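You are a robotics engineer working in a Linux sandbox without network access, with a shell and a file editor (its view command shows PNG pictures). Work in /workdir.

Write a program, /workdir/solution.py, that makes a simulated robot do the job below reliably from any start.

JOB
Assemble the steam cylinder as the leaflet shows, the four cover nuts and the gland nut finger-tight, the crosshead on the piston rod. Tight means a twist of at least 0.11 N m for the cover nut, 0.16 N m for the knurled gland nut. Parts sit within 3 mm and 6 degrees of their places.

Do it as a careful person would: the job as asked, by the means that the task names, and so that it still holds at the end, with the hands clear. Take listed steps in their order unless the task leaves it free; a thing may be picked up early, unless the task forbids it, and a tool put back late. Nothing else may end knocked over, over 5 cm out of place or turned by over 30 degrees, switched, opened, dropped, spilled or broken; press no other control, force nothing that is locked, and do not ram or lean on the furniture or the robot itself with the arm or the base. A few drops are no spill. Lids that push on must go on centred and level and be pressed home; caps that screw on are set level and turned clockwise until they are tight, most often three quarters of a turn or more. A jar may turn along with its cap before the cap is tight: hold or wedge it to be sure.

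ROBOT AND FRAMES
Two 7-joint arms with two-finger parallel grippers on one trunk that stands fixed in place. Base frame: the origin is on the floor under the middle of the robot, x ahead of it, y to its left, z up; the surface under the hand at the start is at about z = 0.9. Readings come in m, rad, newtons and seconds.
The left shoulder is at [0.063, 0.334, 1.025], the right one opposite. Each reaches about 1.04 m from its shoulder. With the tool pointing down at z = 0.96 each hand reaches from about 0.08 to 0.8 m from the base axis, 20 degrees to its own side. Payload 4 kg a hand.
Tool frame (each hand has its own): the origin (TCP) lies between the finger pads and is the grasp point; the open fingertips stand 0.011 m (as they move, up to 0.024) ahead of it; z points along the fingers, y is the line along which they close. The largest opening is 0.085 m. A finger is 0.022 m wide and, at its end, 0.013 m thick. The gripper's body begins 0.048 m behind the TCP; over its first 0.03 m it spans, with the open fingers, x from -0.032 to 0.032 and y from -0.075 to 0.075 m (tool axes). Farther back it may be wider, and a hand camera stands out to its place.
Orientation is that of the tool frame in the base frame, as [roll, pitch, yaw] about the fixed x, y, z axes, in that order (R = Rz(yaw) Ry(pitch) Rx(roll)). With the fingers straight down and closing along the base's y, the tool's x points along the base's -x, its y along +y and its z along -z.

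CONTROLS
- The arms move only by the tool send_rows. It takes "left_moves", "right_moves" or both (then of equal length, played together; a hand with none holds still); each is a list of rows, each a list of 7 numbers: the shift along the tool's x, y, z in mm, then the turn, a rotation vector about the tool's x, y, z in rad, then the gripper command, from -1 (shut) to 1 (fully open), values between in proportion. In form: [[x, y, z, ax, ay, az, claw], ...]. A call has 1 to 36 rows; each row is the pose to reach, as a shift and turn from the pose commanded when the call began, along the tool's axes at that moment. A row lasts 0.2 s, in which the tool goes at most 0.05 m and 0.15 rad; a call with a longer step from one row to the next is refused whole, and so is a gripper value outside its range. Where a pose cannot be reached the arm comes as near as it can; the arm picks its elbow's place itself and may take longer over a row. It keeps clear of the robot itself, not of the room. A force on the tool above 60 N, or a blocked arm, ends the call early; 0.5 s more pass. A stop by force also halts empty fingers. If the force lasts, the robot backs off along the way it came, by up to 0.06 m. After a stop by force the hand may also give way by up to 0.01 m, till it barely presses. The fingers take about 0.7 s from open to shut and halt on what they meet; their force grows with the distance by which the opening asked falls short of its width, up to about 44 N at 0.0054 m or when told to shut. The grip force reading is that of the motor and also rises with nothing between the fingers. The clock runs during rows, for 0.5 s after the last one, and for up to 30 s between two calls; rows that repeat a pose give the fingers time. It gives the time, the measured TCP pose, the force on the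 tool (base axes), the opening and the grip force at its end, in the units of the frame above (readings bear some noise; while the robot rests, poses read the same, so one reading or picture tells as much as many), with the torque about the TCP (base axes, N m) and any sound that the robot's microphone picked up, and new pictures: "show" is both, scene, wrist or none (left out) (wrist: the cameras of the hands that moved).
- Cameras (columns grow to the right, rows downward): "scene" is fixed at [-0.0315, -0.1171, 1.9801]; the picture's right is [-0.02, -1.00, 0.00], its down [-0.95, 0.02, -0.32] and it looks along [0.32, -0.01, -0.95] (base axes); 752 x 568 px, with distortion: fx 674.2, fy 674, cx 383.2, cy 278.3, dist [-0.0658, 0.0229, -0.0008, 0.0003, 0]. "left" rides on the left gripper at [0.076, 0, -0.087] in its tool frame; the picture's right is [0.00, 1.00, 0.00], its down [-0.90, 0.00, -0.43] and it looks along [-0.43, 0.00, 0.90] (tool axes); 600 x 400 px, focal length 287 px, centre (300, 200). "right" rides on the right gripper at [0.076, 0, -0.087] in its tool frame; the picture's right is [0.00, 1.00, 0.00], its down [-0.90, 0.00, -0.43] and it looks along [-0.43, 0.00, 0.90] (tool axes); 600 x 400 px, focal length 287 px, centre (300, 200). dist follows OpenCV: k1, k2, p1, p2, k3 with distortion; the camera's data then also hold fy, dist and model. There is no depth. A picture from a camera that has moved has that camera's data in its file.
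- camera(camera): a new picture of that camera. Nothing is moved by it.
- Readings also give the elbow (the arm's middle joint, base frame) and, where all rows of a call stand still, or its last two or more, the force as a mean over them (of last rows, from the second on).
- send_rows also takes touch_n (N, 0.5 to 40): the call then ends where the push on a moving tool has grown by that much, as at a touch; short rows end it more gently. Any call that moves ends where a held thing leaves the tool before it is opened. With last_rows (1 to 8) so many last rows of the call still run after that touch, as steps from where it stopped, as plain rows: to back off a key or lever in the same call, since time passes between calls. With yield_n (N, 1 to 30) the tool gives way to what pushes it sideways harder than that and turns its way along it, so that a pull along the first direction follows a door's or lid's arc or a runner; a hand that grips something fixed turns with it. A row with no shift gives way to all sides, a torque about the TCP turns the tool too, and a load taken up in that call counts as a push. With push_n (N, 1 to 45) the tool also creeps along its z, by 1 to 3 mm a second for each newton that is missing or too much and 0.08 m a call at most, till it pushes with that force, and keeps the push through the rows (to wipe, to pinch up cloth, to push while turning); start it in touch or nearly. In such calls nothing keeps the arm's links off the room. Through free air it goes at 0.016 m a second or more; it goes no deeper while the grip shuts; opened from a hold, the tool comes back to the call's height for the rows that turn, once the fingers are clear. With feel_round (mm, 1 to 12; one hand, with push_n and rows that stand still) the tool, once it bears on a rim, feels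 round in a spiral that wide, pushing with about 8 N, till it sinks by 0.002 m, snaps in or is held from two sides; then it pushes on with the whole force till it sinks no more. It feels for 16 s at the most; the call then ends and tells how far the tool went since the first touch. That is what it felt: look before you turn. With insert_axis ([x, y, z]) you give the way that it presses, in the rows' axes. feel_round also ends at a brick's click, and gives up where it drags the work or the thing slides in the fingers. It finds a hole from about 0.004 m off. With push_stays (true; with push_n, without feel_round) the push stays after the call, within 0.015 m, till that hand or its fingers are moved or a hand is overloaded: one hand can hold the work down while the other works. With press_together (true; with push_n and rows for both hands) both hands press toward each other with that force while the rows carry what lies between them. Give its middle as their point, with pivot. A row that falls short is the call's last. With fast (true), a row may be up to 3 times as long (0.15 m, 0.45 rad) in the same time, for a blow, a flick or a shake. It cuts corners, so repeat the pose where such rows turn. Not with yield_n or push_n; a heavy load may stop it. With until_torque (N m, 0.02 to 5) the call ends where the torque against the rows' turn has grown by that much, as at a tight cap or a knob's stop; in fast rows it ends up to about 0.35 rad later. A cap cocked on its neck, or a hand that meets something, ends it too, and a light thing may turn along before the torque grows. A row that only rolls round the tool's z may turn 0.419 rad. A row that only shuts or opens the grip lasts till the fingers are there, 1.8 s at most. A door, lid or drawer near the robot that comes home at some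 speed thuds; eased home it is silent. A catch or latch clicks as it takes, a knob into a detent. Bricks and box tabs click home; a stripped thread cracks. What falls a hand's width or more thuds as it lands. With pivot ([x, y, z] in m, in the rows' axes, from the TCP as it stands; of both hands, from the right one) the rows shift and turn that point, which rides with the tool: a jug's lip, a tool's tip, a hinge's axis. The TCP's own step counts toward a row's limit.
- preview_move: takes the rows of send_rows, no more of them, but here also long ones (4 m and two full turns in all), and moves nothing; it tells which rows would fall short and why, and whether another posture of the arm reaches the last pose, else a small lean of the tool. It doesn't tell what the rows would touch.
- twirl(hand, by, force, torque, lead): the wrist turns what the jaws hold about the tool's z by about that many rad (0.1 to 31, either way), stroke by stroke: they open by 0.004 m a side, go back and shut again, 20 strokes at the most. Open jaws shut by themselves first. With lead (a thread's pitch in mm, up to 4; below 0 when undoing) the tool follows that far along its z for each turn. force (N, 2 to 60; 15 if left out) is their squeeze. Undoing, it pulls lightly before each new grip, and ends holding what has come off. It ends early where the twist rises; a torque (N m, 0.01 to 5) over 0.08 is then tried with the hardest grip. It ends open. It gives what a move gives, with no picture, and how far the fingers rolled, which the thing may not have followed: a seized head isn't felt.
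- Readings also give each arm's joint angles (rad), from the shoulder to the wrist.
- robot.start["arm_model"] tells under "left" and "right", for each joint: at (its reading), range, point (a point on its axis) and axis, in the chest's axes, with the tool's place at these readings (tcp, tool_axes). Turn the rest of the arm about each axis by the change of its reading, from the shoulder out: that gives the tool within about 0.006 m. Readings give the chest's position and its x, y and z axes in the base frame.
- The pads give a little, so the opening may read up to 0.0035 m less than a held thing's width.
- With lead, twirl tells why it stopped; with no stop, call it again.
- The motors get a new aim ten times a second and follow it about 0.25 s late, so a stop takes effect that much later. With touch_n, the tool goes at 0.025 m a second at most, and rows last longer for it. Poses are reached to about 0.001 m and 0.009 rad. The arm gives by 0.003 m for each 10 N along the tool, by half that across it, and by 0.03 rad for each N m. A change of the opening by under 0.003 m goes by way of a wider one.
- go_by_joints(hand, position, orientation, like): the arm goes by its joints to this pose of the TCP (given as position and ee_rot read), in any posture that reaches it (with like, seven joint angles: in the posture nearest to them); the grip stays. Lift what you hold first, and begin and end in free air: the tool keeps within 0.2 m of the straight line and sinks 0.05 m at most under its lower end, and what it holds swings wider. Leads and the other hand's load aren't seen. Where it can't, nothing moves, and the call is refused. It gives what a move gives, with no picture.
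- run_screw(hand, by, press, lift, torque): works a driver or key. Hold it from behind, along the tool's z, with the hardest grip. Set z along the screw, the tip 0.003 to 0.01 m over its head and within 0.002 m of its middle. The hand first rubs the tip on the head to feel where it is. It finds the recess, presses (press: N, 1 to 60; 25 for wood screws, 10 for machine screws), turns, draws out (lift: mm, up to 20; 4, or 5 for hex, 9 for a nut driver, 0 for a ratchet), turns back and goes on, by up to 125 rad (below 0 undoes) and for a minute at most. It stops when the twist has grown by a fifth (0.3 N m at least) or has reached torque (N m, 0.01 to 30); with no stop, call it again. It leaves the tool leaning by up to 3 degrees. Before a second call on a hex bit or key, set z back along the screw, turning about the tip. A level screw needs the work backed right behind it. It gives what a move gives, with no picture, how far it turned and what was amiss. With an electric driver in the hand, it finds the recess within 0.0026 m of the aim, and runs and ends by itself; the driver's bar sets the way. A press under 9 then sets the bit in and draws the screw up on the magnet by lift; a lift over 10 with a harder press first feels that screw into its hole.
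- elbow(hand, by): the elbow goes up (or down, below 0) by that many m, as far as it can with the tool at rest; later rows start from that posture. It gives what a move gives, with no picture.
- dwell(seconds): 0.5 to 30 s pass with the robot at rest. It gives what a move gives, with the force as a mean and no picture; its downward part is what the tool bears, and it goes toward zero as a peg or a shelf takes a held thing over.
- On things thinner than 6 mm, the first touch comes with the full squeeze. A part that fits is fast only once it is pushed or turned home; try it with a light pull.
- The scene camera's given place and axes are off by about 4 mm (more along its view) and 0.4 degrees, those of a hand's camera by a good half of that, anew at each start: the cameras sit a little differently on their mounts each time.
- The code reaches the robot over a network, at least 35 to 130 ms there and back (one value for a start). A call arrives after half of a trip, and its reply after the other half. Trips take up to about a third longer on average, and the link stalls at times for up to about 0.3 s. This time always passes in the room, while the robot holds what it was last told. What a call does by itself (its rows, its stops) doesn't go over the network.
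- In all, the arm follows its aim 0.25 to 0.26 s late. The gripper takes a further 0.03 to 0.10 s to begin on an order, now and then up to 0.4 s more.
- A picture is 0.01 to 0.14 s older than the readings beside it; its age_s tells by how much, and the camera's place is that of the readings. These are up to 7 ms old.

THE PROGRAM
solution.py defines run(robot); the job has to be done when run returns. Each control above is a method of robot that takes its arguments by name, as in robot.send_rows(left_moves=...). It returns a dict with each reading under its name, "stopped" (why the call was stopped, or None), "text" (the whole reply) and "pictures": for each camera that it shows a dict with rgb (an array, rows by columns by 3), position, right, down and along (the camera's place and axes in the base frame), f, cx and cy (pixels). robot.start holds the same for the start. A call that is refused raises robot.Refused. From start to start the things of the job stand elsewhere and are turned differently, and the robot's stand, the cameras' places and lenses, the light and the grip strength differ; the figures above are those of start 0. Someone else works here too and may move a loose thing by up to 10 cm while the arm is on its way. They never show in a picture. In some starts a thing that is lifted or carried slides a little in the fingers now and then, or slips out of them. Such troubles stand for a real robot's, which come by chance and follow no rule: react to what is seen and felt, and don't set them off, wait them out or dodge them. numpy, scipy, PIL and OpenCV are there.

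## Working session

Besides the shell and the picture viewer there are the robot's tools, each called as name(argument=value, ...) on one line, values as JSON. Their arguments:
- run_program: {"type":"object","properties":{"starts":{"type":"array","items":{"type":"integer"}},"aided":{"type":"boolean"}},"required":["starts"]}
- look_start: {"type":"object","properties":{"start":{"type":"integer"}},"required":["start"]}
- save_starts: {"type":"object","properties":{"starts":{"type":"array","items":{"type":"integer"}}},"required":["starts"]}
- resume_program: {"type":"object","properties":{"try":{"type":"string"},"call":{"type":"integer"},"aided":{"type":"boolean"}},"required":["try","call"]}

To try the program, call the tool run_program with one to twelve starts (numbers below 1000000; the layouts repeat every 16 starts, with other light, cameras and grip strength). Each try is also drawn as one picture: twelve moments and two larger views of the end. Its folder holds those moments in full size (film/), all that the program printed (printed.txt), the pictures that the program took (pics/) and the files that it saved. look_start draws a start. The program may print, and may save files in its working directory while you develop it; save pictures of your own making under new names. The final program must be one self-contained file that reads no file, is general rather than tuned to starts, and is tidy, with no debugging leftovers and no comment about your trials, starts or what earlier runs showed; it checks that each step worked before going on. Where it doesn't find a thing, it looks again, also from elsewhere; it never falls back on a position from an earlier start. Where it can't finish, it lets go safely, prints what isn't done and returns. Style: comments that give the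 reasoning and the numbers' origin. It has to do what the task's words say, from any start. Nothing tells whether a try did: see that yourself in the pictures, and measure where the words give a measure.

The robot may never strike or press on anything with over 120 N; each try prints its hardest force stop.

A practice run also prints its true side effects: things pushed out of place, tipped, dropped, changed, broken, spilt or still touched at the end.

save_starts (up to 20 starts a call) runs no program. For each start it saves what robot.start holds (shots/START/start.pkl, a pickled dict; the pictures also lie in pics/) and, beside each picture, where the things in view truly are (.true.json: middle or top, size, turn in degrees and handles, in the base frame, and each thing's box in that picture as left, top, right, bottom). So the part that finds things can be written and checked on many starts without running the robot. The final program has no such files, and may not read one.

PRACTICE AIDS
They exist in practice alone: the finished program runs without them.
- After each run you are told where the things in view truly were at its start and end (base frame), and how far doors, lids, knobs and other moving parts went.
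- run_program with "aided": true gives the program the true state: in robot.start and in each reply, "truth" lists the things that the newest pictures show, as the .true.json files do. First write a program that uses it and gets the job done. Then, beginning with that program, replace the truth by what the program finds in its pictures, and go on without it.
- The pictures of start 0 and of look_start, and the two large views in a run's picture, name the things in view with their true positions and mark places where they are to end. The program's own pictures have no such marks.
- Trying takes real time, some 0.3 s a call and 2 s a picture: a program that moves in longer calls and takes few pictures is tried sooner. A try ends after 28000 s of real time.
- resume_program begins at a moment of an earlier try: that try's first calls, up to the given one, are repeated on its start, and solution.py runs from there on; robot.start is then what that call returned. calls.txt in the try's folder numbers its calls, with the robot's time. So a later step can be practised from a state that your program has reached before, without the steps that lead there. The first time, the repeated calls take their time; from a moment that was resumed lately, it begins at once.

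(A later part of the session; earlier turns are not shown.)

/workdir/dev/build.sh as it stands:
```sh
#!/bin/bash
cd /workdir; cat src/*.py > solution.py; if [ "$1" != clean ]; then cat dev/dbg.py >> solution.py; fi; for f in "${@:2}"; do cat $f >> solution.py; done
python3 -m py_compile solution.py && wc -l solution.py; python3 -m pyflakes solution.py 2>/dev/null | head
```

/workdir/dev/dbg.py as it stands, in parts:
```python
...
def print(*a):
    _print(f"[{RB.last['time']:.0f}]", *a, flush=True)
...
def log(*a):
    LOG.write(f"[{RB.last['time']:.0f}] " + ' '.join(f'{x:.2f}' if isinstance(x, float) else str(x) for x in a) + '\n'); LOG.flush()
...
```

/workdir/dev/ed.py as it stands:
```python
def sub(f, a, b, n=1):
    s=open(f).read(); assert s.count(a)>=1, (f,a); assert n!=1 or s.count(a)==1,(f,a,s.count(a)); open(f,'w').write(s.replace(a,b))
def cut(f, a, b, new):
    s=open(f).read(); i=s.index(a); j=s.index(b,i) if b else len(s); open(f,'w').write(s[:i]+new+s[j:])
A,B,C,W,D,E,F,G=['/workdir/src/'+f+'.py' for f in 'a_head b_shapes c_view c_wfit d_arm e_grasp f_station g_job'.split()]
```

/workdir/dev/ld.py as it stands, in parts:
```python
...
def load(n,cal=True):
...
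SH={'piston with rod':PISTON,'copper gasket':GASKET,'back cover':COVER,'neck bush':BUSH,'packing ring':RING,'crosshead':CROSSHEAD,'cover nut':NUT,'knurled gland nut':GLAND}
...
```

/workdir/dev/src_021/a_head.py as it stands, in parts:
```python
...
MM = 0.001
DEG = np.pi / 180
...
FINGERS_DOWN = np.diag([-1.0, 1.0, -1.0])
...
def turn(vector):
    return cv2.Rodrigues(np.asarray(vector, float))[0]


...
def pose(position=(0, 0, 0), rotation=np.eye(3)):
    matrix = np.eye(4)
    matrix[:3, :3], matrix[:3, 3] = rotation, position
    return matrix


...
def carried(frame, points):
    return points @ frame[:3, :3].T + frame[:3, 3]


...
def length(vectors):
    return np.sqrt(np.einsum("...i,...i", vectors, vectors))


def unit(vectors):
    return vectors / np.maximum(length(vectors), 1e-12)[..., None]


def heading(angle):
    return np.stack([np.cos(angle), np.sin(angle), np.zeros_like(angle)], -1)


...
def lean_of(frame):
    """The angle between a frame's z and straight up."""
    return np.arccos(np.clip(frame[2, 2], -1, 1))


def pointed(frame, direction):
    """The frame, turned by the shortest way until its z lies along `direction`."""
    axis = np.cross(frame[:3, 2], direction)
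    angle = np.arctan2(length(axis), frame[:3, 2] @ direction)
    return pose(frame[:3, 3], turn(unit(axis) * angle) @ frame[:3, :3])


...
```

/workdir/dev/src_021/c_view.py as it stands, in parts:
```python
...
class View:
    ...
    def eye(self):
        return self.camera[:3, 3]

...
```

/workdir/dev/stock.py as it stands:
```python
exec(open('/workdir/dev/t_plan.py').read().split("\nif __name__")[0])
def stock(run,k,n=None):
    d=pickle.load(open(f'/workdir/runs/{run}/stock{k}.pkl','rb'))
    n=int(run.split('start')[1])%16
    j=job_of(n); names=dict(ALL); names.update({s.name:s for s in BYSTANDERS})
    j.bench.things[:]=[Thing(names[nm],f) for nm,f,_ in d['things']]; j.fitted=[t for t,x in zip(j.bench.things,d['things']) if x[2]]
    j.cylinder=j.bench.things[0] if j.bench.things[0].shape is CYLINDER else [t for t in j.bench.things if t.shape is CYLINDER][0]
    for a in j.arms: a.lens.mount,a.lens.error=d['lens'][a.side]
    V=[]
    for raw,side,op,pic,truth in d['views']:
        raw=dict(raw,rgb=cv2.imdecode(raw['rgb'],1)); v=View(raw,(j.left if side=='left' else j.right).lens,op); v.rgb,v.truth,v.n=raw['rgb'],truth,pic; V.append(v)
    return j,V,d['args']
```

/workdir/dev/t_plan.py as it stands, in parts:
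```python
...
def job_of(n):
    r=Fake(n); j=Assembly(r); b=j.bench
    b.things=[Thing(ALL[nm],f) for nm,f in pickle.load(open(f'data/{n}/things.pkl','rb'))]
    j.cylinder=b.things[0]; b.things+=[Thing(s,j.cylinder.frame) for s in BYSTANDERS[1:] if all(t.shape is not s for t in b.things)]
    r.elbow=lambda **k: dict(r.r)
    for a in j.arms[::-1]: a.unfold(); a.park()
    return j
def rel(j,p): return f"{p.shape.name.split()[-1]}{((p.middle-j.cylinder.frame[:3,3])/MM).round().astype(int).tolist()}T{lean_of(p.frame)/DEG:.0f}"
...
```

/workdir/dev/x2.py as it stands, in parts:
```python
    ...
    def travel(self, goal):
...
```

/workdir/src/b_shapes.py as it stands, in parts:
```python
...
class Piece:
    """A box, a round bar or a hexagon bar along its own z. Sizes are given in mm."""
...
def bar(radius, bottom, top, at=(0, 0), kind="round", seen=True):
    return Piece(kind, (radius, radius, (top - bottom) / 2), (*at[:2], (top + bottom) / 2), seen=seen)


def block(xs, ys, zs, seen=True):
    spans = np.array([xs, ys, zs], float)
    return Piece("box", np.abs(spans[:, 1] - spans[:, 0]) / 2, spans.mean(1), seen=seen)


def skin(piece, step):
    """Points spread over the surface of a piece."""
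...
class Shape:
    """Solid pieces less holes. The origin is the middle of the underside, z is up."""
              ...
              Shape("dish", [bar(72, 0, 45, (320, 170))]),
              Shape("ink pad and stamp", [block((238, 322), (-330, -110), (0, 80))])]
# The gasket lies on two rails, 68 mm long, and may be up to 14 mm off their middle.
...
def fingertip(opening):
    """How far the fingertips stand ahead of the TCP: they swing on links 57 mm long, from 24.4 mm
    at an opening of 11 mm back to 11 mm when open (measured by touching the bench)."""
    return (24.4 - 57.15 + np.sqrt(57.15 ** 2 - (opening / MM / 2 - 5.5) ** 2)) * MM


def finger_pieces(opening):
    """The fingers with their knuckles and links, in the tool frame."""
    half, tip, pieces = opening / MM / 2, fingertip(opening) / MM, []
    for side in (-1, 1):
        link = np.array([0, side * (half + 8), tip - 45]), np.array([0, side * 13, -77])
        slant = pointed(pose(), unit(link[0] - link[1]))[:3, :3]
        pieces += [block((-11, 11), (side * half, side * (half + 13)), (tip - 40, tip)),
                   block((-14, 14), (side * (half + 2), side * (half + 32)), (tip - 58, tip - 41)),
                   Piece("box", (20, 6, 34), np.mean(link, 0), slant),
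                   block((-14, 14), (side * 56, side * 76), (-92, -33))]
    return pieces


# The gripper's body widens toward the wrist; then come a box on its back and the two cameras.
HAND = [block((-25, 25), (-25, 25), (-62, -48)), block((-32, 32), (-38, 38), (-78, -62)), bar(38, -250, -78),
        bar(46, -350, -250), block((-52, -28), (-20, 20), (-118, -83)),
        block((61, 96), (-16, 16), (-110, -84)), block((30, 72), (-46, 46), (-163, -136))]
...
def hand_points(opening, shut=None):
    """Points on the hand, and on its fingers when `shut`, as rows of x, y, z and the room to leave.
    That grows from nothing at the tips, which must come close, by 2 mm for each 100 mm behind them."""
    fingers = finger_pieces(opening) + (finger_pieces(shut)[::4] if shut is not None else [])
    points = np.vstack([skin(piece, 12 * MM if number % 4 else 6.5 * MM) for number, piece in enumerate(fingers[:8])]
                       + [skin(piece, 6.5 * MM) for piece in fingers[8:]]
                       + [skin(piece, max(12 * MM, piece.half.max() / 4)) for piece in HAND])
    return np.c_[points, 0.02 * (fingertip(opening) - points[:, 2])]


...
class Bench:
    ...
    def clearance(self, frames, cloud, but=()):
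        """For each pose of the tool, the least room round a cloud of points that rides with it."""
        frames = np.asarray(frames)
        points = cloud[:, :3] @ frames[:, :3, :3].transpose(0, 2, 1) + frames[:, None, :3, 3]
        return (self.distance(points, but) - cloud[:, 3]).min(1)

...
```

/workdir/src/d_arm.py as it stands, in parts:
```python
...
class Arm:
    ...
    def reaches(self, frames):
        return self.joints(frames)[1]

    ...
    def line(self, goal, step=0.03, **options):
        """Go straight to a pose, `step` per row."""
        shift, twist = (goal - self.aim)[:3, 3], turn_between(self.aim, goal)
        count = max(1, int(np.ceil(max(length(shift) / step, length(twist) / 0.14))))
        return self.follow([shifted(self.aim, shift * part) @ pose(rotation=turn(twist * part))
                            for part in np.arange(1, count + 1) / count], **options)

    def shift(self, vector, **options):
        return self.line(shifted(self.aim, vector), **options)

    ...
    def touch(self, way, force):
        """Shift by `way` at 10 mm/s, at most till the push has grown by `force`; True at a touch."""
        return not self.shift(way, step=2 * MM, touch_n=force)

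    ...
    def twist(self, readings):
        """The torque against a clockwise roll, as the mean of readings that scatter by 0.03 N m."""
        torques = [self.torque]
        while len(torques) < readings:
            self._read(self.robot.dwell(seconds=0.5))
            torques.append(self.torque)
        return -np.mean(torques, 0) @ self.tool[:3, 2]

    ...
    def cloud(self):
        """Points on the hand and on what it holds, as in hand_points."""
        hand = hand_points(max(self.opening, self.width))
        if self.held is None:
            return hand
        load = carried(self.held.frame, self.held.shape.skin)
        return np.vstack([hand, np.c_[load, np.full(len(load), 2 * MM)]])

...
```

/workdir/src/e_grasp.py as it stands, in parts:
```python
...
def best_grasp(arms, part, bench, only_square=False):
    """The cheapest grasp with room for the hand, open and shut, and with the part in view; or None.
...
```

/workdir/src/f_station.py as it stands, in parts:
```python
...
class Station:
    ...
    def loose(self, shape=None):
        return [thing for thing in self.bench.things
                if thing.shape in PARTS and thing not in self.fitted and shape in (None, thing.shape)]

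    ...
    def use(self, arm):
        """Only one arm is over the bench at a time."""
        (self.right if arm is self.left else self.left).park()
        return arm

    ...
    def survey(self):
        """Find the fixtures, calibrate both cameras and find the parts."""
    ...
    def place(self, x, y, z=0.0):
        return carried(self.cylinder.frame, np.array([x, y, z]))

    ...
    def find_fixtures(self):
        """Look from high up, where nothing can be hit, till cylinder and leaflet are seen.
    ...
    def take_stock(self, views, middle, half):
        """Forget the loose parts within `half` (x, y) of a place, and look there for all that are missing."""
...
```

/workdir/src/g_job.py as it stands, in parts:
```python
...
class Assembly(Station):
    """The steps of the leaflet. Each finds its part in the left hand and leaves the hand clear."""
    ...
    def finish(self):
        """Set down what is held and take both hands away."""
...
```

View /workdir/v/m.png

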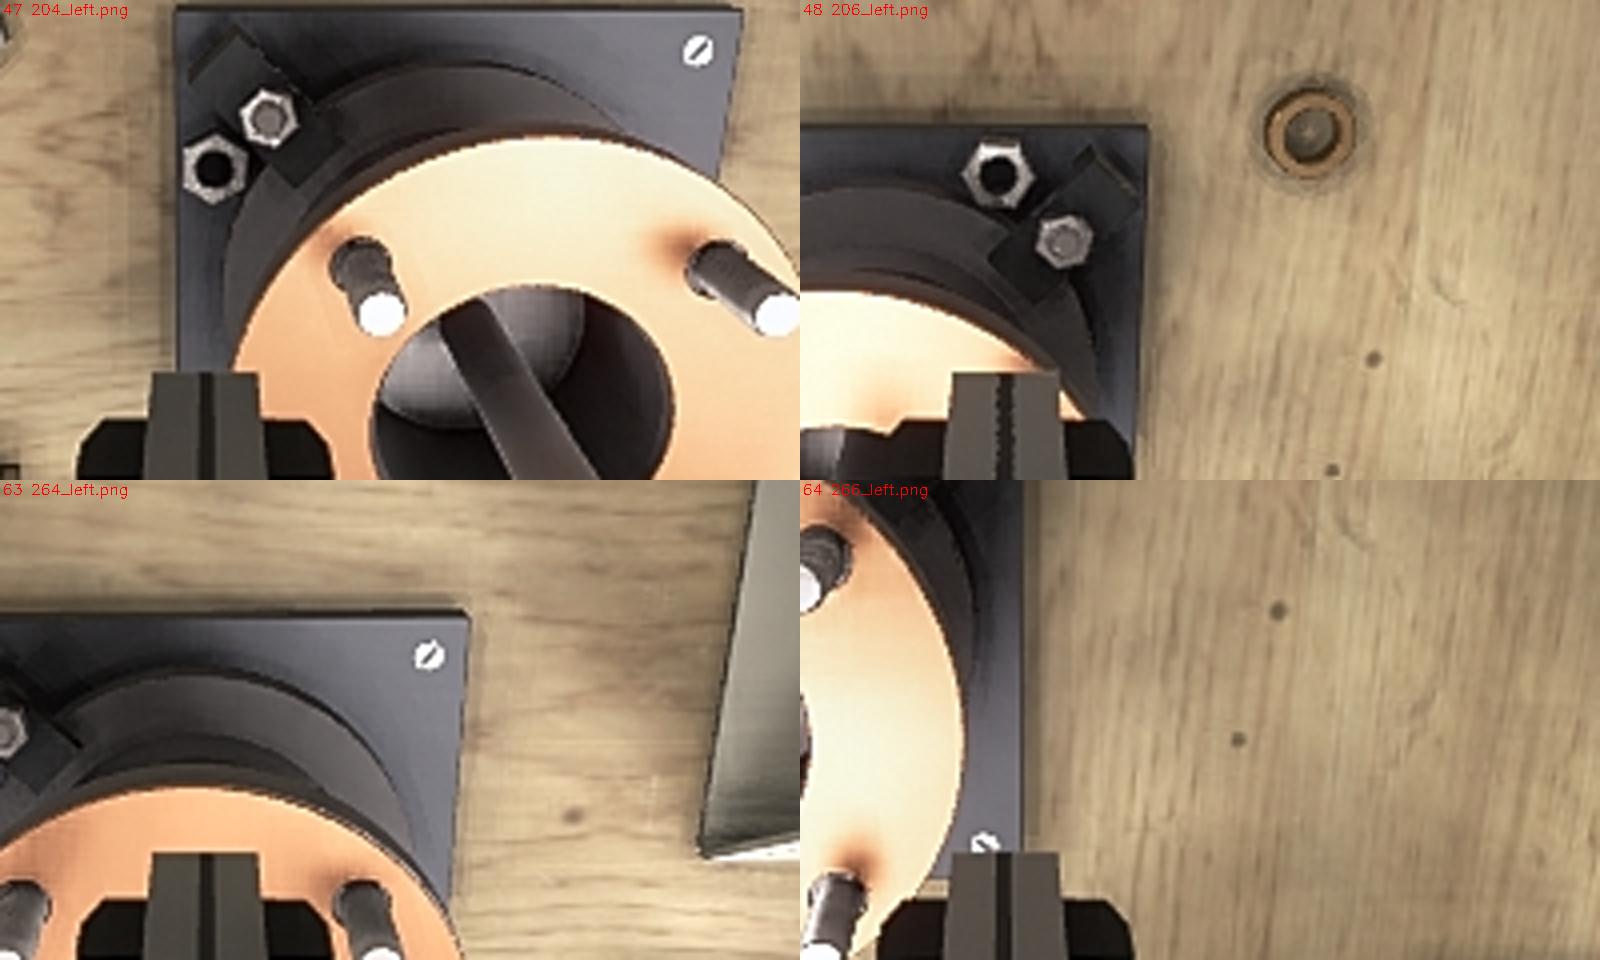

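```bash
cd /workdir; cat > dev/x3.py <<'E'

def _run(robot):
    job = Assembly(robot); job.find_fixtures(); arm = job.use(job.left)
    spot = job.place(0.03, 0.2); spot[2] = 0.9
    arm.opening = 0.0
    for lean, side in [(0, 0)] + [(l, s) for s in (90, 0, 45, 180) for l in (10, 20, 32, 44)]:
        R = turn(-0.5 * Z) @ FINGERS_DOWN @ turn(heading(side * DEG) * lean * DEG)
        tool = pose(spot + 0.06 * Z, R)
        if not arm.reaches(tool): log('no reach', lean, side); continue
        arm.travel(tool) or log('no route')
        arm.line(pose(spot + 0.036 * Z, R)); arm.touch(-0.025 * Z, 4); arm.twist(2)
        pts = carried(arm.tool, hand_points(0.0)[:, :3])
        log('lean', lean, 'axis', side, 'tcp', float((arm.tool[2, 3] - .9) / MM), 'model low', float((pts[:, 2].min() - .9) / MM), 'F', arm.force, 'w', arm.width / MM, 'up', arm.tool[2, :3] * 100)
        arm.shift(0.03 * Z)
    job.finish()
E
dev/build.sh x dev/x3.py; ls runs/023_start2/film; python3 - <<'E'
import cv2,os,numpy as np
d='/workdir/runs/023_start2/film/'; L=sorted(os.listdir(d))
ims=[cv2.imread(d+f) for f in (L[0],L[-1])]; print(ims[0].shape)
cv2.imwrite('/workdir/v/m.png',np.hstack(ims))
E
```

```text
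1956 solution.py
00_0s.png
01_12s.png
02_30s.png
03_43s.png
04_66s.png
05_81s.png
06_125s.png
07_139s.png
08_166s.png
09_188s.png
10_226s.png
11_244s.png
(400, 640, 3)
```

View /workdir/v/m.png

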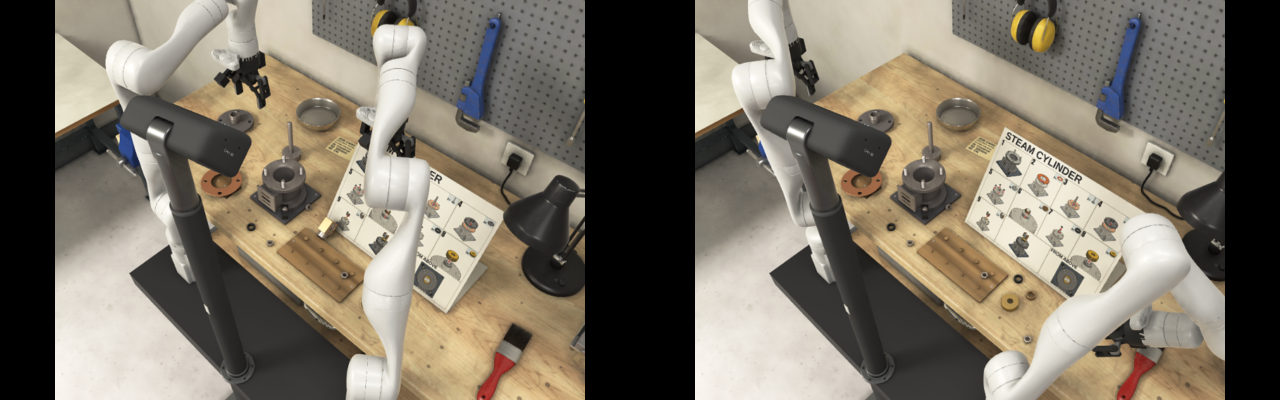

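run_program(starts=[0], aided=true)

```text
start 0: the program ran to its end; ended at 132 s after 83 calls; force stops 0; side effects: none; picture: runs/024_start0/film.png
truly, at the start (base frame, m): piston with rod middle [0.52, -0.01, 0.972], turned 79.0 degrees; copper gasket middle [0.308, 0.263, 0.915], turned -93.0 degrees; back cover middle [0.509, 0.263, 0.922], turned 39.0 degrees; neck bush middle [0.303, -0.117, 0.912], turned 125.0 degrees; packing ring middle [0.529, 0.057, 0.904], turned 37.0 degrees; packing ring middle [0.423, 0.0, 0.911], turned 14.0 degrees; crosshead middle [0.36, -0.299, 0.927], turned -66.0 degrees; cover nut middle [0.28, 0.039, 0.904], turned 175.0 degrees; cover nut middle [0.287, -0.216, 0.912], turned -142.0 degrees; cover nut middle [0.276, -0.452, 0.904], turned 173.0 degrees; cover nut middle [0.269, 0.114, 0.904], turned 29.0 degrees; knurled gland nut middle [0.335, -0.395, 0.908], turned 69.0 degrees; cylinder leaflet middle [0.502, -0.28, 1.033], turned -90.0 degrees; ink pad middle [0.686, -0.09, 0.908], turned -90.0 degrees; job card middle [0.686, 0.08, 0.9], turned -84.0 degrees; steel parts dish middle [0.726, 0.25, 0.921], turned -90.0 degrees
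truly, at the end (base frame, m): piston with rod middle [0.52, -0.01, 0.972], turned 79.0 degrees; copper gasket middle [0.308, 0.263, 0.915], turned -93.0 degrees; back cover middle [0.51, 0.263, 0.922], turned 39.0 degrees; neck bush middle [0.303, -0.117, 0.912], turned 125.0 degrees; packing ring middle [0.529, 0.057, 0.904], turned 37.0 degrees; packing ring middle [0.423, 0.0, 0.911], turned 14.0 degrees; crosshead middle [0.36, -0.299, 0.927], turned -66.0 degrees; cover nut middle [0.28, 0.039, 0.904], turned 175.0 degrees; cover nut middle [0.287, -0.216, 0.912], turned -142.0 degrees; cover nut middle [0.276, -0.452, 0.904], turned 173.0 degrees; cover nut middle [0.269, 0.114, 0.904], turned 29.0 degrees; knurled gland nut middle [0.335, -0.395, 0.908], turned 69.0 degrees; vice jaw middle [0.211, 0.52, 0.97], slid to 0.0 (shut 0.0, open 0.08); vice screw bar middle [0.136, 0.52, 0.946], turned to 0.0 degrees (shut 0.0, open 200.0); chip brush middle [0.386, -0.66, 0.908], turned 5.0 degrees
truly, parts that move: vice jaw slides from 0 (shut) to 80 (open) mm: 0 at the start, 0 to 0 on the way, 0 at the end; vice screw bar turns from 0 (shut) to 200 (open) degrees: 0 at the start, 0 to 0 on the way, 0 at the end; left fitting bench drawer slides from 0 (shut) to 445 (open) mm: 0 at the start, 0 to 0 on the way, 0 at the end
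```

```bash
cd /workdir; grep -v call runs/024_start0/log.txt; python3 - <<'E'
import cv2,os,numpy as np,json
ims=[cv2.imread(f'/workdir/shots/{n}/pics/000_scene.png') for n in (2,13,0,9)]
cv2.imwrite('/workdir/v/m.png',np.vstack([np.hstack(ims[:2]),np.hstack(ims[2:])]))
for n in (2,13,0,9):
    T=json.load(open(f'/workdir/shots/{n}/pics/000_scene.true.json'))['things']
    print([(t['name'],t.get('centre'),t.get('size')) for t in T if 'lamp' in t['name'] or 'cylinder' in t['name']])
E
```

```text
[13] fixtures 0.54 0.54 pics 2
[36] lean 0 axis 0 tcp 38.70 model low 14.51 F [-4.7 -1.3 10.2] w 0.00 up [  -0.4    0.1 -100. ]
[43] lean 10 axis 90 tcp 28.50 model low 2.77 F [-3.   0.6  0.7] w 0.00 up [ 17.   -0.6 -98.5]
[44] no reach 20 90
[44] no reach 32 90
[44] no reach 44 90
[49] lean 10 axis 0 tcp 39.60 model low 13.46 F [-0.5  0.   2.7] w 0.00 up [ -0.9 -17.6 -98.4]
[54] lean 20 axis 0 tcp 35.50 model low 8.39 F [-2.5  1.2  1.9] w 0.00 up [  0.  -33.9 -94.1]
[61] lean 32 axis 0 tcp 30.50 model low 3.12 F [-2.5 -0.5  1.4] w 0.00 up [ -0.2 -53.  -84.8]
[67] lean 44 axis 0 tcp 25.30 model low -3.63 F [-3.   1.1 -0.1] w 0.00 up [ -0.4 -69.3 -72.1]
[75] lean 10 axis 45 tcp 25.60 model low -1.12 F [-1.8  0.2  0.8] w 0.00 up [ 12.2 -12.4 -98.5]
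[82] lean 20 axis 45 tcp 26.90 model low -1.57 F [0.1 0.  0.3] w 0.00 up [ 23.9 -24.2 -94.1]
[88] lean 32 axis 45 tcp 27.20 model low -2.26 F [-0.1 -0.4  0.1] w 0.00 up [ 36.6 -37.7 -85.1]
[95] lean 44 axis 45 tcp 26.70 model low -2.47 F [0.5 0.  0.7] w 0.00 up [ 48.6 -49.2 -72.2]
[96] no reach 10 180
[96] no reach 20 180
[115] lean 32 axis 180 tcp 39.30 model low 11.88 F [-3.5  0.6  6.8] w 0.00 up [ -0.7  53.4 -84.5]
[124] lean 44 axis 180 tcp 38.10 model low 9.18 F [-0.4  0.4 -1.1] w 0.00 up [ -0.3  69.3 -72.1]
[('cylinder leaflet', [0.456, -0.132, 1.033], [0.42, 0.193, 0.265])]
[('cylinder leaflet', [0.502, -0.33, 1.033], [0.42, 0.193, 0.265])]
[('cylinder leaflet', [0.502, -0.28, 1.033], [0.42, 0.193, 0.265])]
[('cylinder leaflet', [0.552, -0.13, 1.033], [0.42, 0.193, 0.265])]
```

View /workdir/v/m.png

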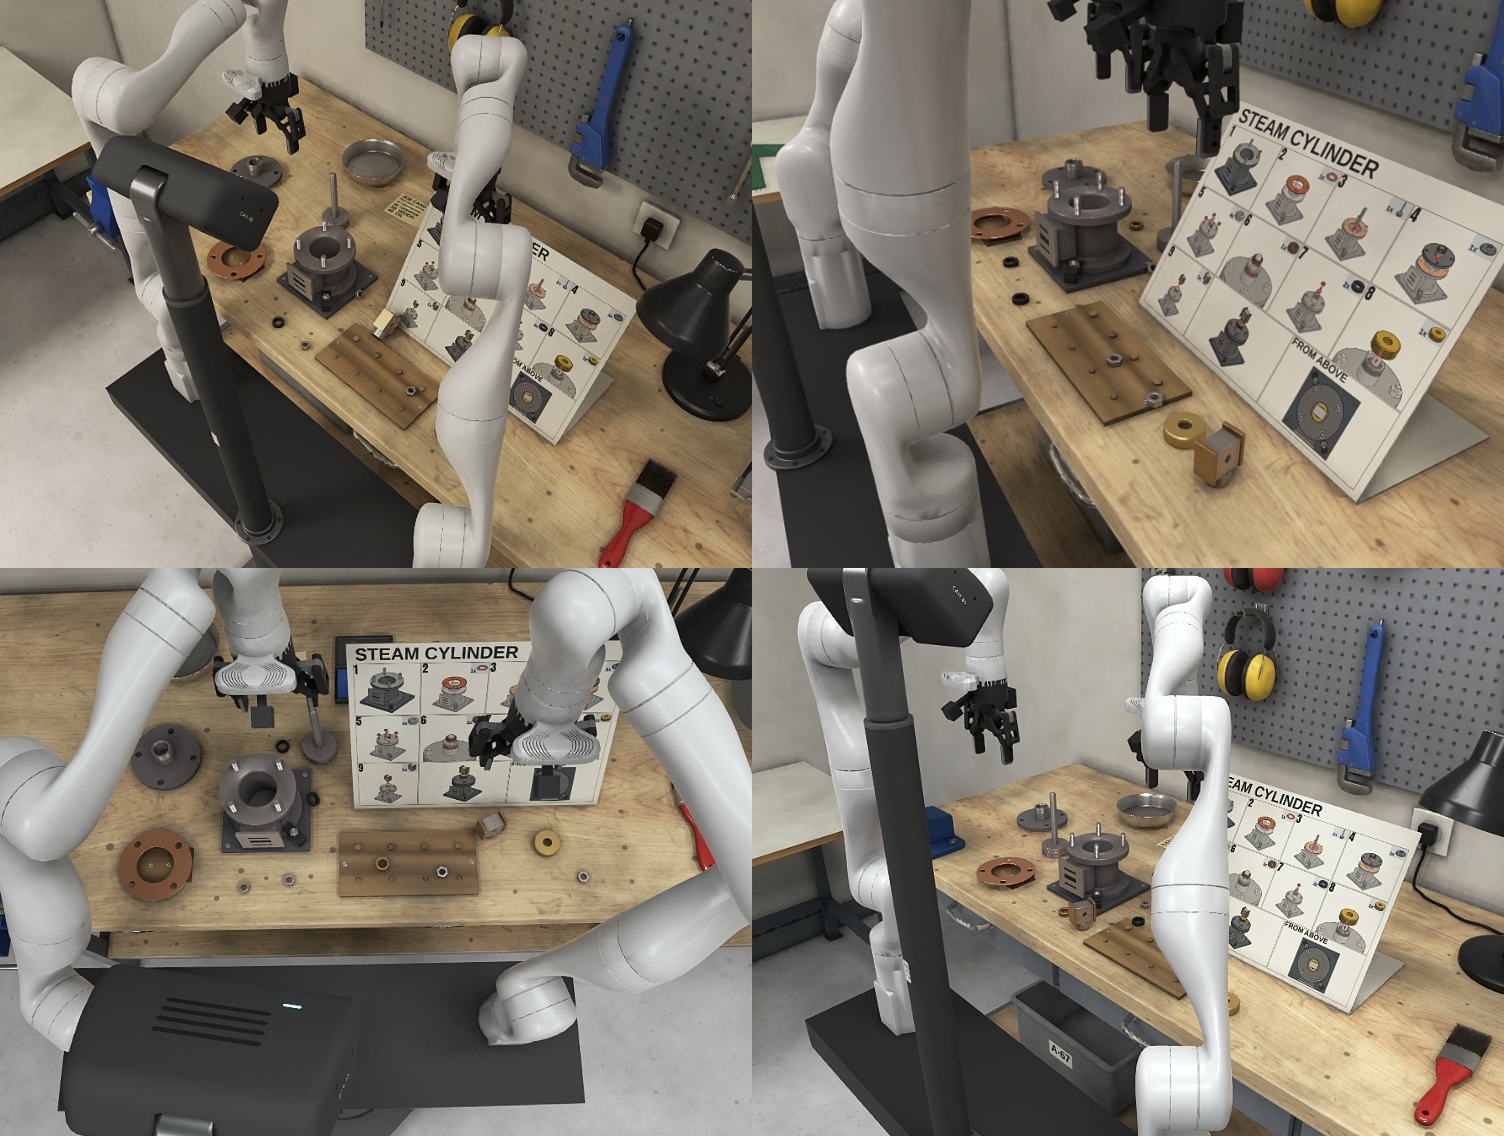

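```bash
cd /workdir; python3 - <<'E'
exec(open('dev/ed.py').read())
sub('dev/x3.py',"job.find_fixtures();","job.survey();")
sub('dev/x3.py',"job.place(0.03, 0.2); spot[2] = 0.9","np.array([0.41, 0.40, 0.9])")
sub('dev/x3.py',"""        R = turn(-0.5 * Z) @ FINGERS_DOWN @ turn(heading(side * DEG) * lean * DEG)
        tool = pose(spot + 0.06 * Z, R)
        if not arm.reaches(tool): log('no reach', lean, side); continue
        arm.travel(tool) or log('no route')
""","""        for yaw in np.arange(0, 6.2, .4):
            R = turn(yaw * Z) @ FINGERS_DOWN @ turn(heading(side * DEG) * lean * DEG)
            tool = pose(spot + 0.06 * Z, R)
            if arm.reaches([tool, pose(spot, R)]).all() and job.bench.clearance([pose(spot + .035 * Z, R)], arm.cloud()[arm.cloud()[:, 2] < -.03])[0] > .015 and arm.travel(tool): break
        else: log('no route', lean, side); continue
""")
sub('dev/x3.py',"(90, 0, 45, 180)","(90, 0, 45)")
sub('dev/x3.py',"-0.025 * Z, 4); arm.twist(2)","-0.025 * Z, 4); arm.shift(-1.5 * MM * Z); arm.twist(2)")
E
dev/build.sh x dev/x3.py; python3 - <<'E'
import cv2,os,numpy as np,json
ims=[]
for n in range(16):
    im=cv2.imread(f'/workdir/shots/{n}/pics/000_scene.png'); im=cv2.resize(im,None,fx=.5,fy=.5,interpolation=cv2.INTER_AREA); cv2.putText(im,str(n),(5,20),0,.7,(0,0,255),2); ims.append(im)
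cv2.imwrite('/workdir/v/m.png',np.vstack([np.hstack(ims[i:i+4]) for i in range(0,16,4)]))
E
```

```text
1957 solution.py
```

View /workdir/v/m.png

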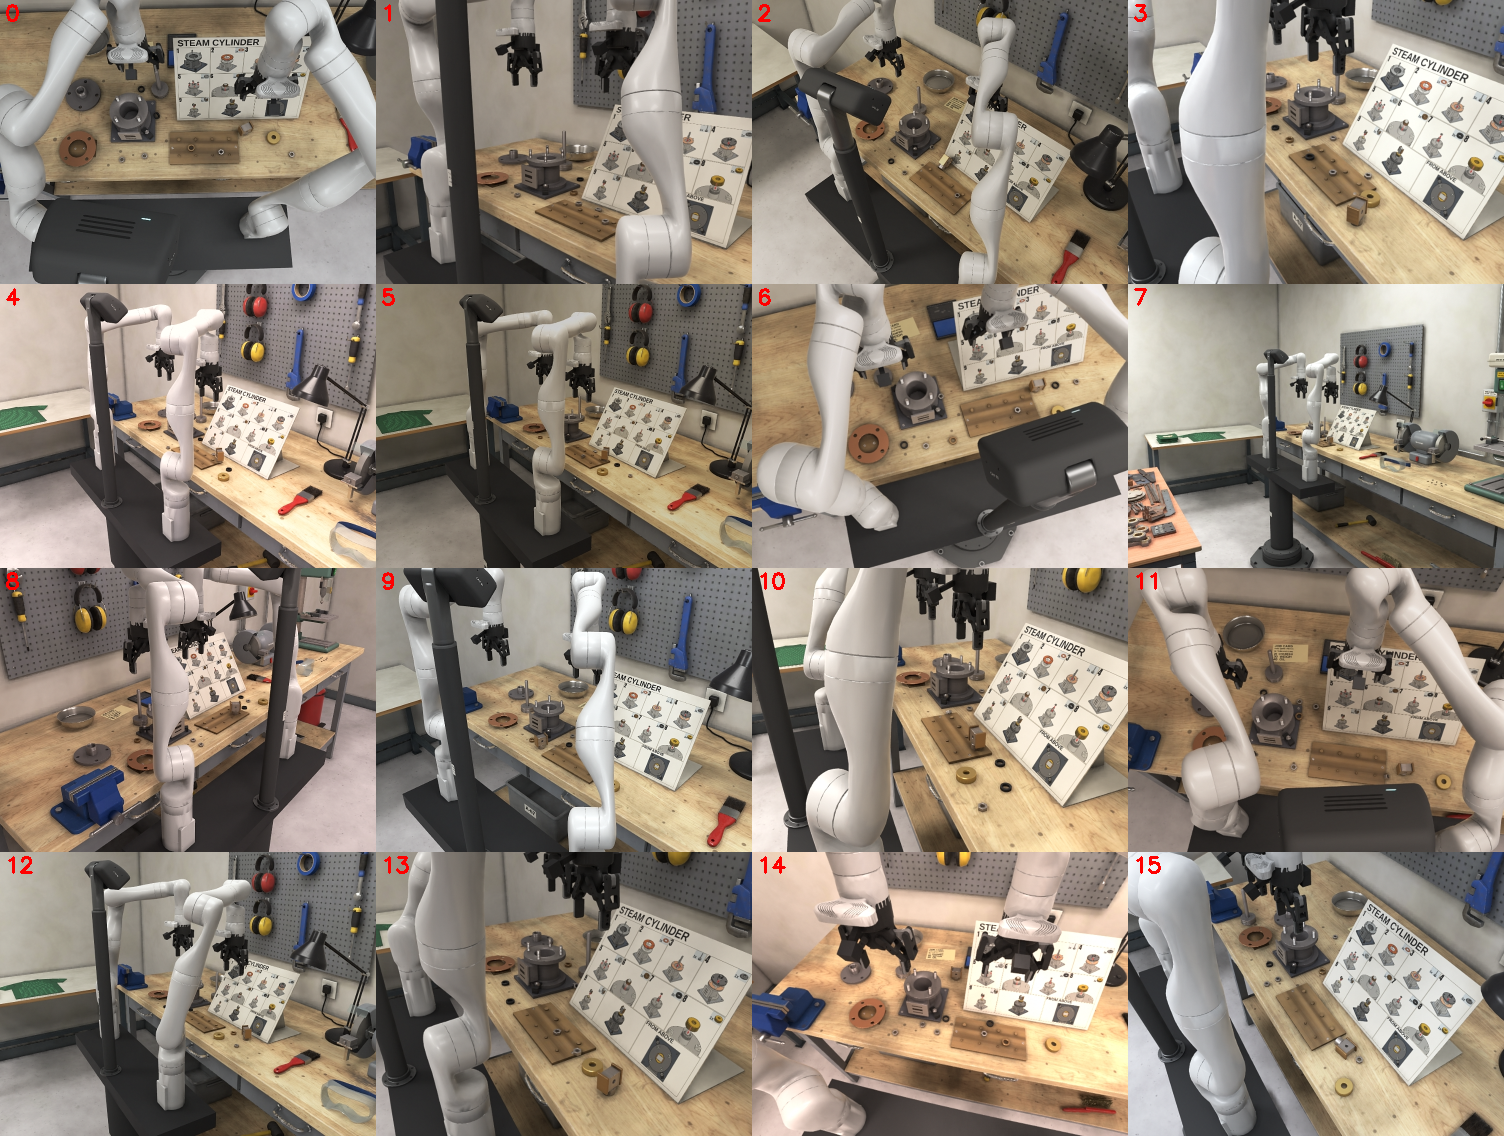

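run_program(starts=[0], aided=true)

```text
start 0: the program ran to its end; ended at 245 s after 123 calls; force stops 0; side effects: none; picture: runs/025_start0/film.png
truly, at the start (base frame, m): piston with rod middle [0.52, -0.01, 0.972], turned 79.0 degrees; copper gasket middle [0.308, 0.263, 0.915], turned -93.0 degrees; back cover middle [0.509, 0.263, 0.922], turned 39.0 degrees; neck bush middle [0.303, -0.117, 0.912], turned 125.0 degrees; packing ring middle [0.529, 0.057, 0.904], turned 37.0 degrees; packing ring middle [0.423, 0.0, 0.911], turned 14.0 degrees; crosshead middle [0.36, -0.299, 0.927], turned -66.0 degrees; cover nut middle [0.28, 0.039, 0.904], turned 175.0 degrees; cover nut middle [0.287, -0.216, 0.912], turned -142.0 degrees; cover nut middle [0.276, -0.452, 0.904], turned 173.0 degrees; cover nut middle [0.269, 0.114, 0.904], turned 29.0 degrees; knurled gland nut middle [0.335, -0.395, 0.908], turned 69.0 degrees; cylinder leaflet middle [0.502, -0.28, 1.033], turned -90.0 degrees; ink pad middle [0.686, -0.09, 0.908], turned -90.0 degrees; job card middle [0.686, 0.08, 0.9], turned -84.0 degrees; steel parts dish middle [0.726, 0.25, 0.921], turned -90.0 degrees
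truly, at the end (base frame, m): piston with rod middle [0.52, -0.01, 0.972], turned 79.0 degrees; copper gasket middle [0.308, 0.263, 0.915], turned -93.0 degrees; back cover middle [0.509, 0.263, 0.922], turned 39.0 degrees; neck bush middle [0.303, -0.117, 0.912], turned 125.0 degrees; packing ring middle [0.529, 0.057, 0.904], turned 37.0 degrees; packing ring middle [0.423, 0.0, 0.911], turned 14.0 degrees; crosshead middle [0.36, -0.299, 0.927], turned -66.0 degrees; cover nut middle [0.28, 0.039, 0.904], turned 175.0 degrees; cover nut middle [0.287, -0.216, 0.912], turned -142.0 degrees; cover nut middle [0.276, -0.452, 0.904], turned 173.0 degrees; cover nut middle [0.269, 0.114, 0.904], turned 29.0 degrees; knurled gland nut middle [0.335, -0.395, 0.908], turned 69.0 degrees; vice jaw middle [0.211, 0.52, 0.97], slid to 0.0 (shut 0.0, open 0.08); vice screw bar middle [0.136, 0.52, 0.946], turned to 0.0 degrees (shut 0.0, open 200.0); chip brush middle [0.386, -0.66, 0.908], turned 5.0 degrees
truly, parts that move: vice jaw slides from 0 (shut) to 80 (open) mm: 0 at the start, 0 to 0 on the way, 0 at the end; vice screw bar turns from 0 (shut) to 200 (open) degrees: 0 at the start, 0 to 0 on the way, 0 at the end; second fitting bench drawer slides from 0 (shut) to 445 (open) mm: 0 at the start, 0 to 0 on the way, 0 at the end; left fitting bench drawer slides from 0 (shut) to 445 (open) mm: 0 at the start, 0 to 0 on the way, 0 at the end
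```

```bash
cd /workdir; grep -v call runs/025_start0/log.txt | tail -14; python3 - <<'E'
import cv2,os,numpy as np,json,pickle,collections
exec(open('dev/t_why.py').read().split("if __name__")[0])
D=collections.defaultdict(list); CY={}
for n in range(16):
    C=pickle.load(open(f'data/{n}/things.pkl','rb'))[0][1][:3,3]; CY[n]=C
    seen={}
    for c in('scene','left','right'):
        for t in json.load(open(f'shots/{n}/pics/000_{c}.true.json'))['things']:
            if t['name'] not in SH and 'centre' in t: seen[t['name']]=t
    for k,t in seen.items(): D[k].append((n,tuple(((np.array(t['centre'])-C)*100).round().astype(int).tolist())))
for k,v in D.items():
    g=collections.defaultdict(list)
    for n,p in v: g[p].append(n)
    print(k,dict(g))
def ray(n,px):
    d=json.load(open(f'shots/{n}/pics/000_scene.json')); d=d.get('camera',d)
    f=d.get('f',d.get('fx')); u=cv2.undistortPoints(np.array([[px]],float),np.array([[f,0,d['cx']],[0,d.get('fy',f),d['cy']],[0,0,1]]),np.array(d.get('dist',[0]*5),float))[0,0]
    return np.array(d['position'])-CY[n],unit(u[0]*np.array(d['right'])+u[1]*np.array(d['down'])+np.array(d['along']))
def tri(obs):
    A=np.zeros((3,3)); b=np.zeros(3); R=[ray(*o) for o in obs]
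    for p,r in R: M=np.eye(3)-np.outer(r,r); A+=M; b+=M@p
    x=np.linalg.solve(A,b); return x/MM,[length(np.cross(x-p,r))/MM for p,r in R]
print('top',tri([(2,(720,262)),(4,(640,168)),(5,(656,168)),(8,(488,50)),(12,(640,162))]))
print('rim',tri([(2,(682,322)),(4,(616,212)),(5,(632,214)),(8,(484,94)),(12,(618,208)),(9,(716,232))]))
print('foot',tri([(2,(705,385)),(4,(678,366)),(5,(704,372)),(12,(690,364))]))
E
```

```text
[85] survey [405.9  78.7 900. ] -0.04 leaflet[97, -360, 132] 0.53 ['board[-99, -239, 6] 0.45'] cpu 33.24 MB 281
[127] lean 0 axis 0 tcp 23.90 model low -0.30 F [-0.5 -1.   4.2] w 0.10 up [   0.4   -0.2 -100. ]
[135] lean 10 axis 90 tcp 25.40 model low -0.31 F [-2.3  0.   5.4] w 0.10 up [ 17.5  -0.2 -98.5]
[150] lean 20 axis 90 tcp 26.20 model low -0.31 F [-0.2  0.7  5.3] w 0.10 up [ 34.2   0.5 -94. ]
[158] lean 32 axis 90 tcp 26.10 model low -0.23 F [ 0.9 -0.2  2.3] w 0.10 up [ 52.7   0.1 -85. ]
[166] lean 44 axis 90 tcp 24.90 model low -0.13 F [-0.6 -0.7  5. ] w 0.10 up [ 69.3   0.1 -72.1]
[178] lean 10 axis 0 tcp 24.80 model low -1.22 F [-1.3  0.3  4.7] w 0.10 up [  0.3 -17.  -98.5]
[194] lean 20 axis 0 tcp 24.90 model low -2.22 F [-0.4  0.4  1.5] w 0.10 up [  0.  -34.  -94.1]
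[204] lean 32 axis 0 tcp 24.40 model low -3.01 F [-1.7 -1.9  4.1] w 0.10 up [ -0.5 -52.8 -84.9]
[206] no route 44 0
[216] lean 10 axis 45 tcp 25.60 model low -1.08 F [-0.3 -0.6  2.5] w 0.10 up [ 12.6 -11.7 -98.5]
[223] lean 20 axis 45 tcp 26.70 model low -1.76 F [-0.5  0.9  4.3] w 0.10 up [ 24.5 -23.7 -94. ]
[236] lean 32 axis 45 tcp 27.30 model low -2.17 F [-1.1 -0.3  5.7] w 0.10 up [ 37.5 -37.9 -84.6]
[237] no route 44 45
cylinder leaflet {(10, -36, 13): [0, 1, 2, 3, 4, 5, 6, 7, 8, 9, 10, 11, 12, 13, 15], (9, -35, 13): [14]}
ink pad {(28, -17, 1): [0, 1, 2, 6, 8, 9, 11, 13, 14]}
job card {(28, 0, 0): [0, 2, 6, 13]}
steel parts dish {(32, 17, 2): [0, 2, 13]}
rubber stamp {(28, -30, 4): [1, 2, 6, 8, 9, 11]}
pipe wrench {(45, -30, 34): [1, 2]}
second fitting bench drawer {(1, -30, -12): [2, 4, 5, 7, 8, 10, 12, 14]}
vice jaw {(-20, 44, 7): [3, 5, 9, 11], (-19, 44, 7): [4, 15]}
left fitting bench drawer {(1, 25, -12): [4, 15]}
chip brush {(-2, -74, 1): [12]}
ear defenders {(44, -2, 42): [13]}
top (array([ 116., -659.,  440.]), [np.float64(14.9230548468695), np.float64(2.4041684677655035), np.float64(4.323346136439497), np.float64(10.61499494054628), np.float64(8.238911936267241)])
rim (array([  94., -640.,  352.]), [np.float64(8.305973052726962), np.float64(8.957857045330451), np.float64(6.957910925818281), np.float64(11.487237204498697), np.float64(6.311833513913923), np.float64(7.161683547053372)])
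foot (array([ 294., -701.,   13.]), [np.float64(1.4384056035610184), np.float64(10.809069597608584), np.float64(14.437108671458146), np.float64(7.1933875439934765)])
```

```bash
cd /workdir; cp -r src dev/src_023; python3 - <<'E'
exec(open('dev/ed.py').read())
cut(B,'def finger_pieces','# The gripper\'s body widens','''TIP_HALF, TIP_THICK = 11, 7.3      # mm; the thickness was measured by touching the bench aslant


def finger_pieces(opening):
    """The fingers with their knuckles and links, in the tool frame; the pads and their backs come first."""
    half, tip, fingers, links = opening / MM / 2, fingertip(opening) / MM, [], []
    for side in (-1, 1):
        link = np.array([0, side * (half + 8), tip - 45]), np.array([0, side * 13, -77])
        slant = pointed(pose(), unit(link[0] - link[1]))[:3, :3]
        fingers += [block((-TIP_HALF, TIP_HALF), (side * half, side * (half + TIP_THICK)), (tip - 5, tip)),
                    block((-TIP_HALF, TIP_HALF), (side * half, side * (half + 13)), (tip - 40, tip - 5))]
        links += [block((-14, 14), (side * (half + 2), side * (half + 32)), (tip - 58, tip - 41)),
                  Piece("box", (20, 6, 34), np.mean(link, 0), slant),
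                  block((-14, 14), (side * 56, side * 76), (-92, -33))]
    return fingers + links


''')
cut(B,'    fingers = finger_pieces(opening) + (finger','    return np.c_[points, 0.02','''    pieces = finger_pieces(opening)
    fingers = pieces[:4] + (finger_pieces(shut)[:4] if shut is not None else [])
    points = np.vstack([skin(piece, 7.5 * MM) for piece in fingers]
                       + [skin(piece, max(12 * MM, piece.half.max() / 4)) for piece in pieces[4:] + HAND])
''')
sub(B,'''              Shape("ink pad and stamp", [block((238, 322), (-330, -110), (0, 80))])]''','''              Shape("ink pad and stamp", [block((238, 322), (-330, -110), (0, 80))]),
              Shape("lamp", [bar(95, 300, 470, (100, -645)), block((100, 400), (-790, -620), (0, 520))]),
              Shape("wall with its tools", [block((390, 490), (-600, 500), (0, 700))])]''')
E
grep -n "bench.hides\|def hides" src/*.py | wc -l; cat dev/par.sh; sed -i 's/BYSTANDERS\[1:\] if all/BYSTANDERS if all/' dev/t_plan.py
cat > /tmp/a.py <<'E'
exec(open('/workdir/dev/stock.py').read())
print(len(hand_points(.026,.017)))
for run,k in (('023_start13',38),('023_start13',42),('023_start13',48),('023_start13',64),('023_start105',None)):
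    k=k or sorted(int(f[5:-4]) for f in os.listdir('runs/'+run) if f.startswith('stock'))[-1]
    j,V,args=stock(run,k); j.take_stock(V,*args)
    for p in j.loose():
        if length((p.middle-j.cylinder.middle)[:2])<.125:
            t=time.time(); g=best_grasp(j.arms,p,j.bench); print(run,k,rel(j,p),round(p.score,2),g and (g.arm.side,round(g.cost,1),round(180-lean_of(g.tool)/DEG)),round(time.time()-t,1))
E
python3 /tmp/a.py; cut -c1-250 runs/023_start105/log.txt | tail -32 | head -14
```

```text
6
#!/bin/bash
# usage: par.sh script [args] : runs layouts 0-7 and 8-15 side by side
python3 $1 0 1 2 3 4 5 6 7 > /tmp/a.txt 2>&1 & python3 $1 8 9 10 11 12 13 14 15 > /tmp/b.txt 2>&1; wait; cat /tmp/a.txt /tmp/b.txt
1702
023_start13 38 nut[35, 67, 14]T0 1.0 None 4.3
023_start13 38 ring[-112, 49, 4]T0 1.0 ('left', np.float64(0.0), 0) 0.6
023_start13 38 nut[64, -89, 7]T89 0.66 ('right', np.float64(17.0), 14) 1.4
023_start13 42 nut[35, 67, 14]T0 1.0 None 4.1
023_start13 42 ring[-112, 49, 4]T0 1.0 ('left', np.float64(0.0), 0) 0.6
023_start13 42 nut[66, -89, 4]T0 0.78 ('right', np.float64(11.2), 0) 2.7
023_start13 48 ring[-112, 49, 4]T0 1.0 ('left', np.float64(0.0), 0) 0.7
023_start13 48 nut[34, 64, 14]T0 0.75 None 3.6
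023_start13 64 ring[-112, 49, 4]T0 1.0 ('left', np.float64(0.0), 0) 0.6
023_start13 64 nut[36, 63, 11]T53 0.59 None 2.7
023_start105 68 nut[-9, 72, 14]T0 1.0 ('left', np.float64(13.7), 15) 2.8
023_start105 68 crosshead[-36, -101, 12]T89 0.73 None 0.2
023_start105 68 bush[-111, -24, 5]T0 0.81 ('left', np.float64(0.3), 0) 0.6
023_start105 68 nut[19, -113, 4]T0 0.78 ('left', np.float64(0.5), 0) 0.7
[156] stock gasket[-100, 177, 15] 0.79 cover[129, 341, 22] 0.70 piston[46, 192, 73] 0.70 nut[-117, -418, 8] 0.78 ring[124, -50, 4] 0.82 nut[-34, -310, 4] 0.74 nut[-34, -235, 8]T25 0.68 crosshead[-48, -98, 14]T90 0.59 ring[-44, -156, 12] 0.86 bush[-11
[156] drag crosshead[-48, -98, 14]T90 0.59
[156] TROUBLE the crosshead lies where the fingers cannot get at it pic 23 call 75
[187] stock gasket[-100, 177, 15] 0.79 cover[129, 341, 22] 0.70 piston[46, 192, 73] 0.70 nut[-117, -418, 8] 0.78 ring[124, -50, 4] 0.82 nut[-34, -310, 4] 0.74 crosshead[-65, 10, 26]T70 0.50 ring[-44, -156, 12] 0.87 bush[-111, -24, 5] 0.80 nut[19, -11
[187] drag crosshead[-65, 10, 26]T70 0.50
[187] TROUBLE the crosshead lies where the fingers cannot get at it pic 27 call 86
[215] stock gasket[-100, 177, 15] 0.79 cover[129, 341, 22] 0.70 piston[46, 192, 73] 0.70 nut[-117, -418, 8] 0.78 ring[124, -50, 4] 0.82 nut[-34, -310, 4] 0.74 ring[-44, -156, 12] 0.87 nut[-36, -235, 8]T28 0.65 bush[-111, -23, 5] 0.78 nut[19, -113, 4]
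[264]    call 119 go_by_joints left {}  F [ 0.3  0.1 -0.3] at [ 210.4  550.2 1219.8]
[289] stock gasket[-100, 177, 18] 0.66 cover[129, 341, 22] 0.67 piston[46, 192, 73] 0.60 nut[-117, -418, 8] 0.79 crosshead[-49, -100, 15]T90 0.52 ring[124, -50, 4] 0.82 ring[-44, -156, 12] 0.79 bush[-111, -24, 5] 0.74 nut[19, -113, 4] 0.76 nut[-34, -
[289] drag crosshead[-49, -100, 15]T90 0.52
[315]    call 133 go_by_joints right {}  F [0.1 0.6 0.3] at [ 210.3 -549.5 1220. ]
[332]    call 138 send_rows left {'touch_n': 3} row 6 TOUCH F [-0.2  0.1  0.5] at [409.4 121.7 954.8]
[354] stock gasket[-100, 177, 18] 0.66 cover[129, 341, 22] 0.67 piston[46, 192, 73] 0.60 nut[-117, -418, 8] 0.79 ring[124, -50, 4] 0.82 nut[-34, -310, 4] 0.74 nut[-9, 72, 14] 0.67 crosshead[-44, -103, 16]T87 0.61 ring[-44, -156, 12] 0.87 bush[-111, -
[354] drag crosshead[-44, -103, 16]T87 0.61
```

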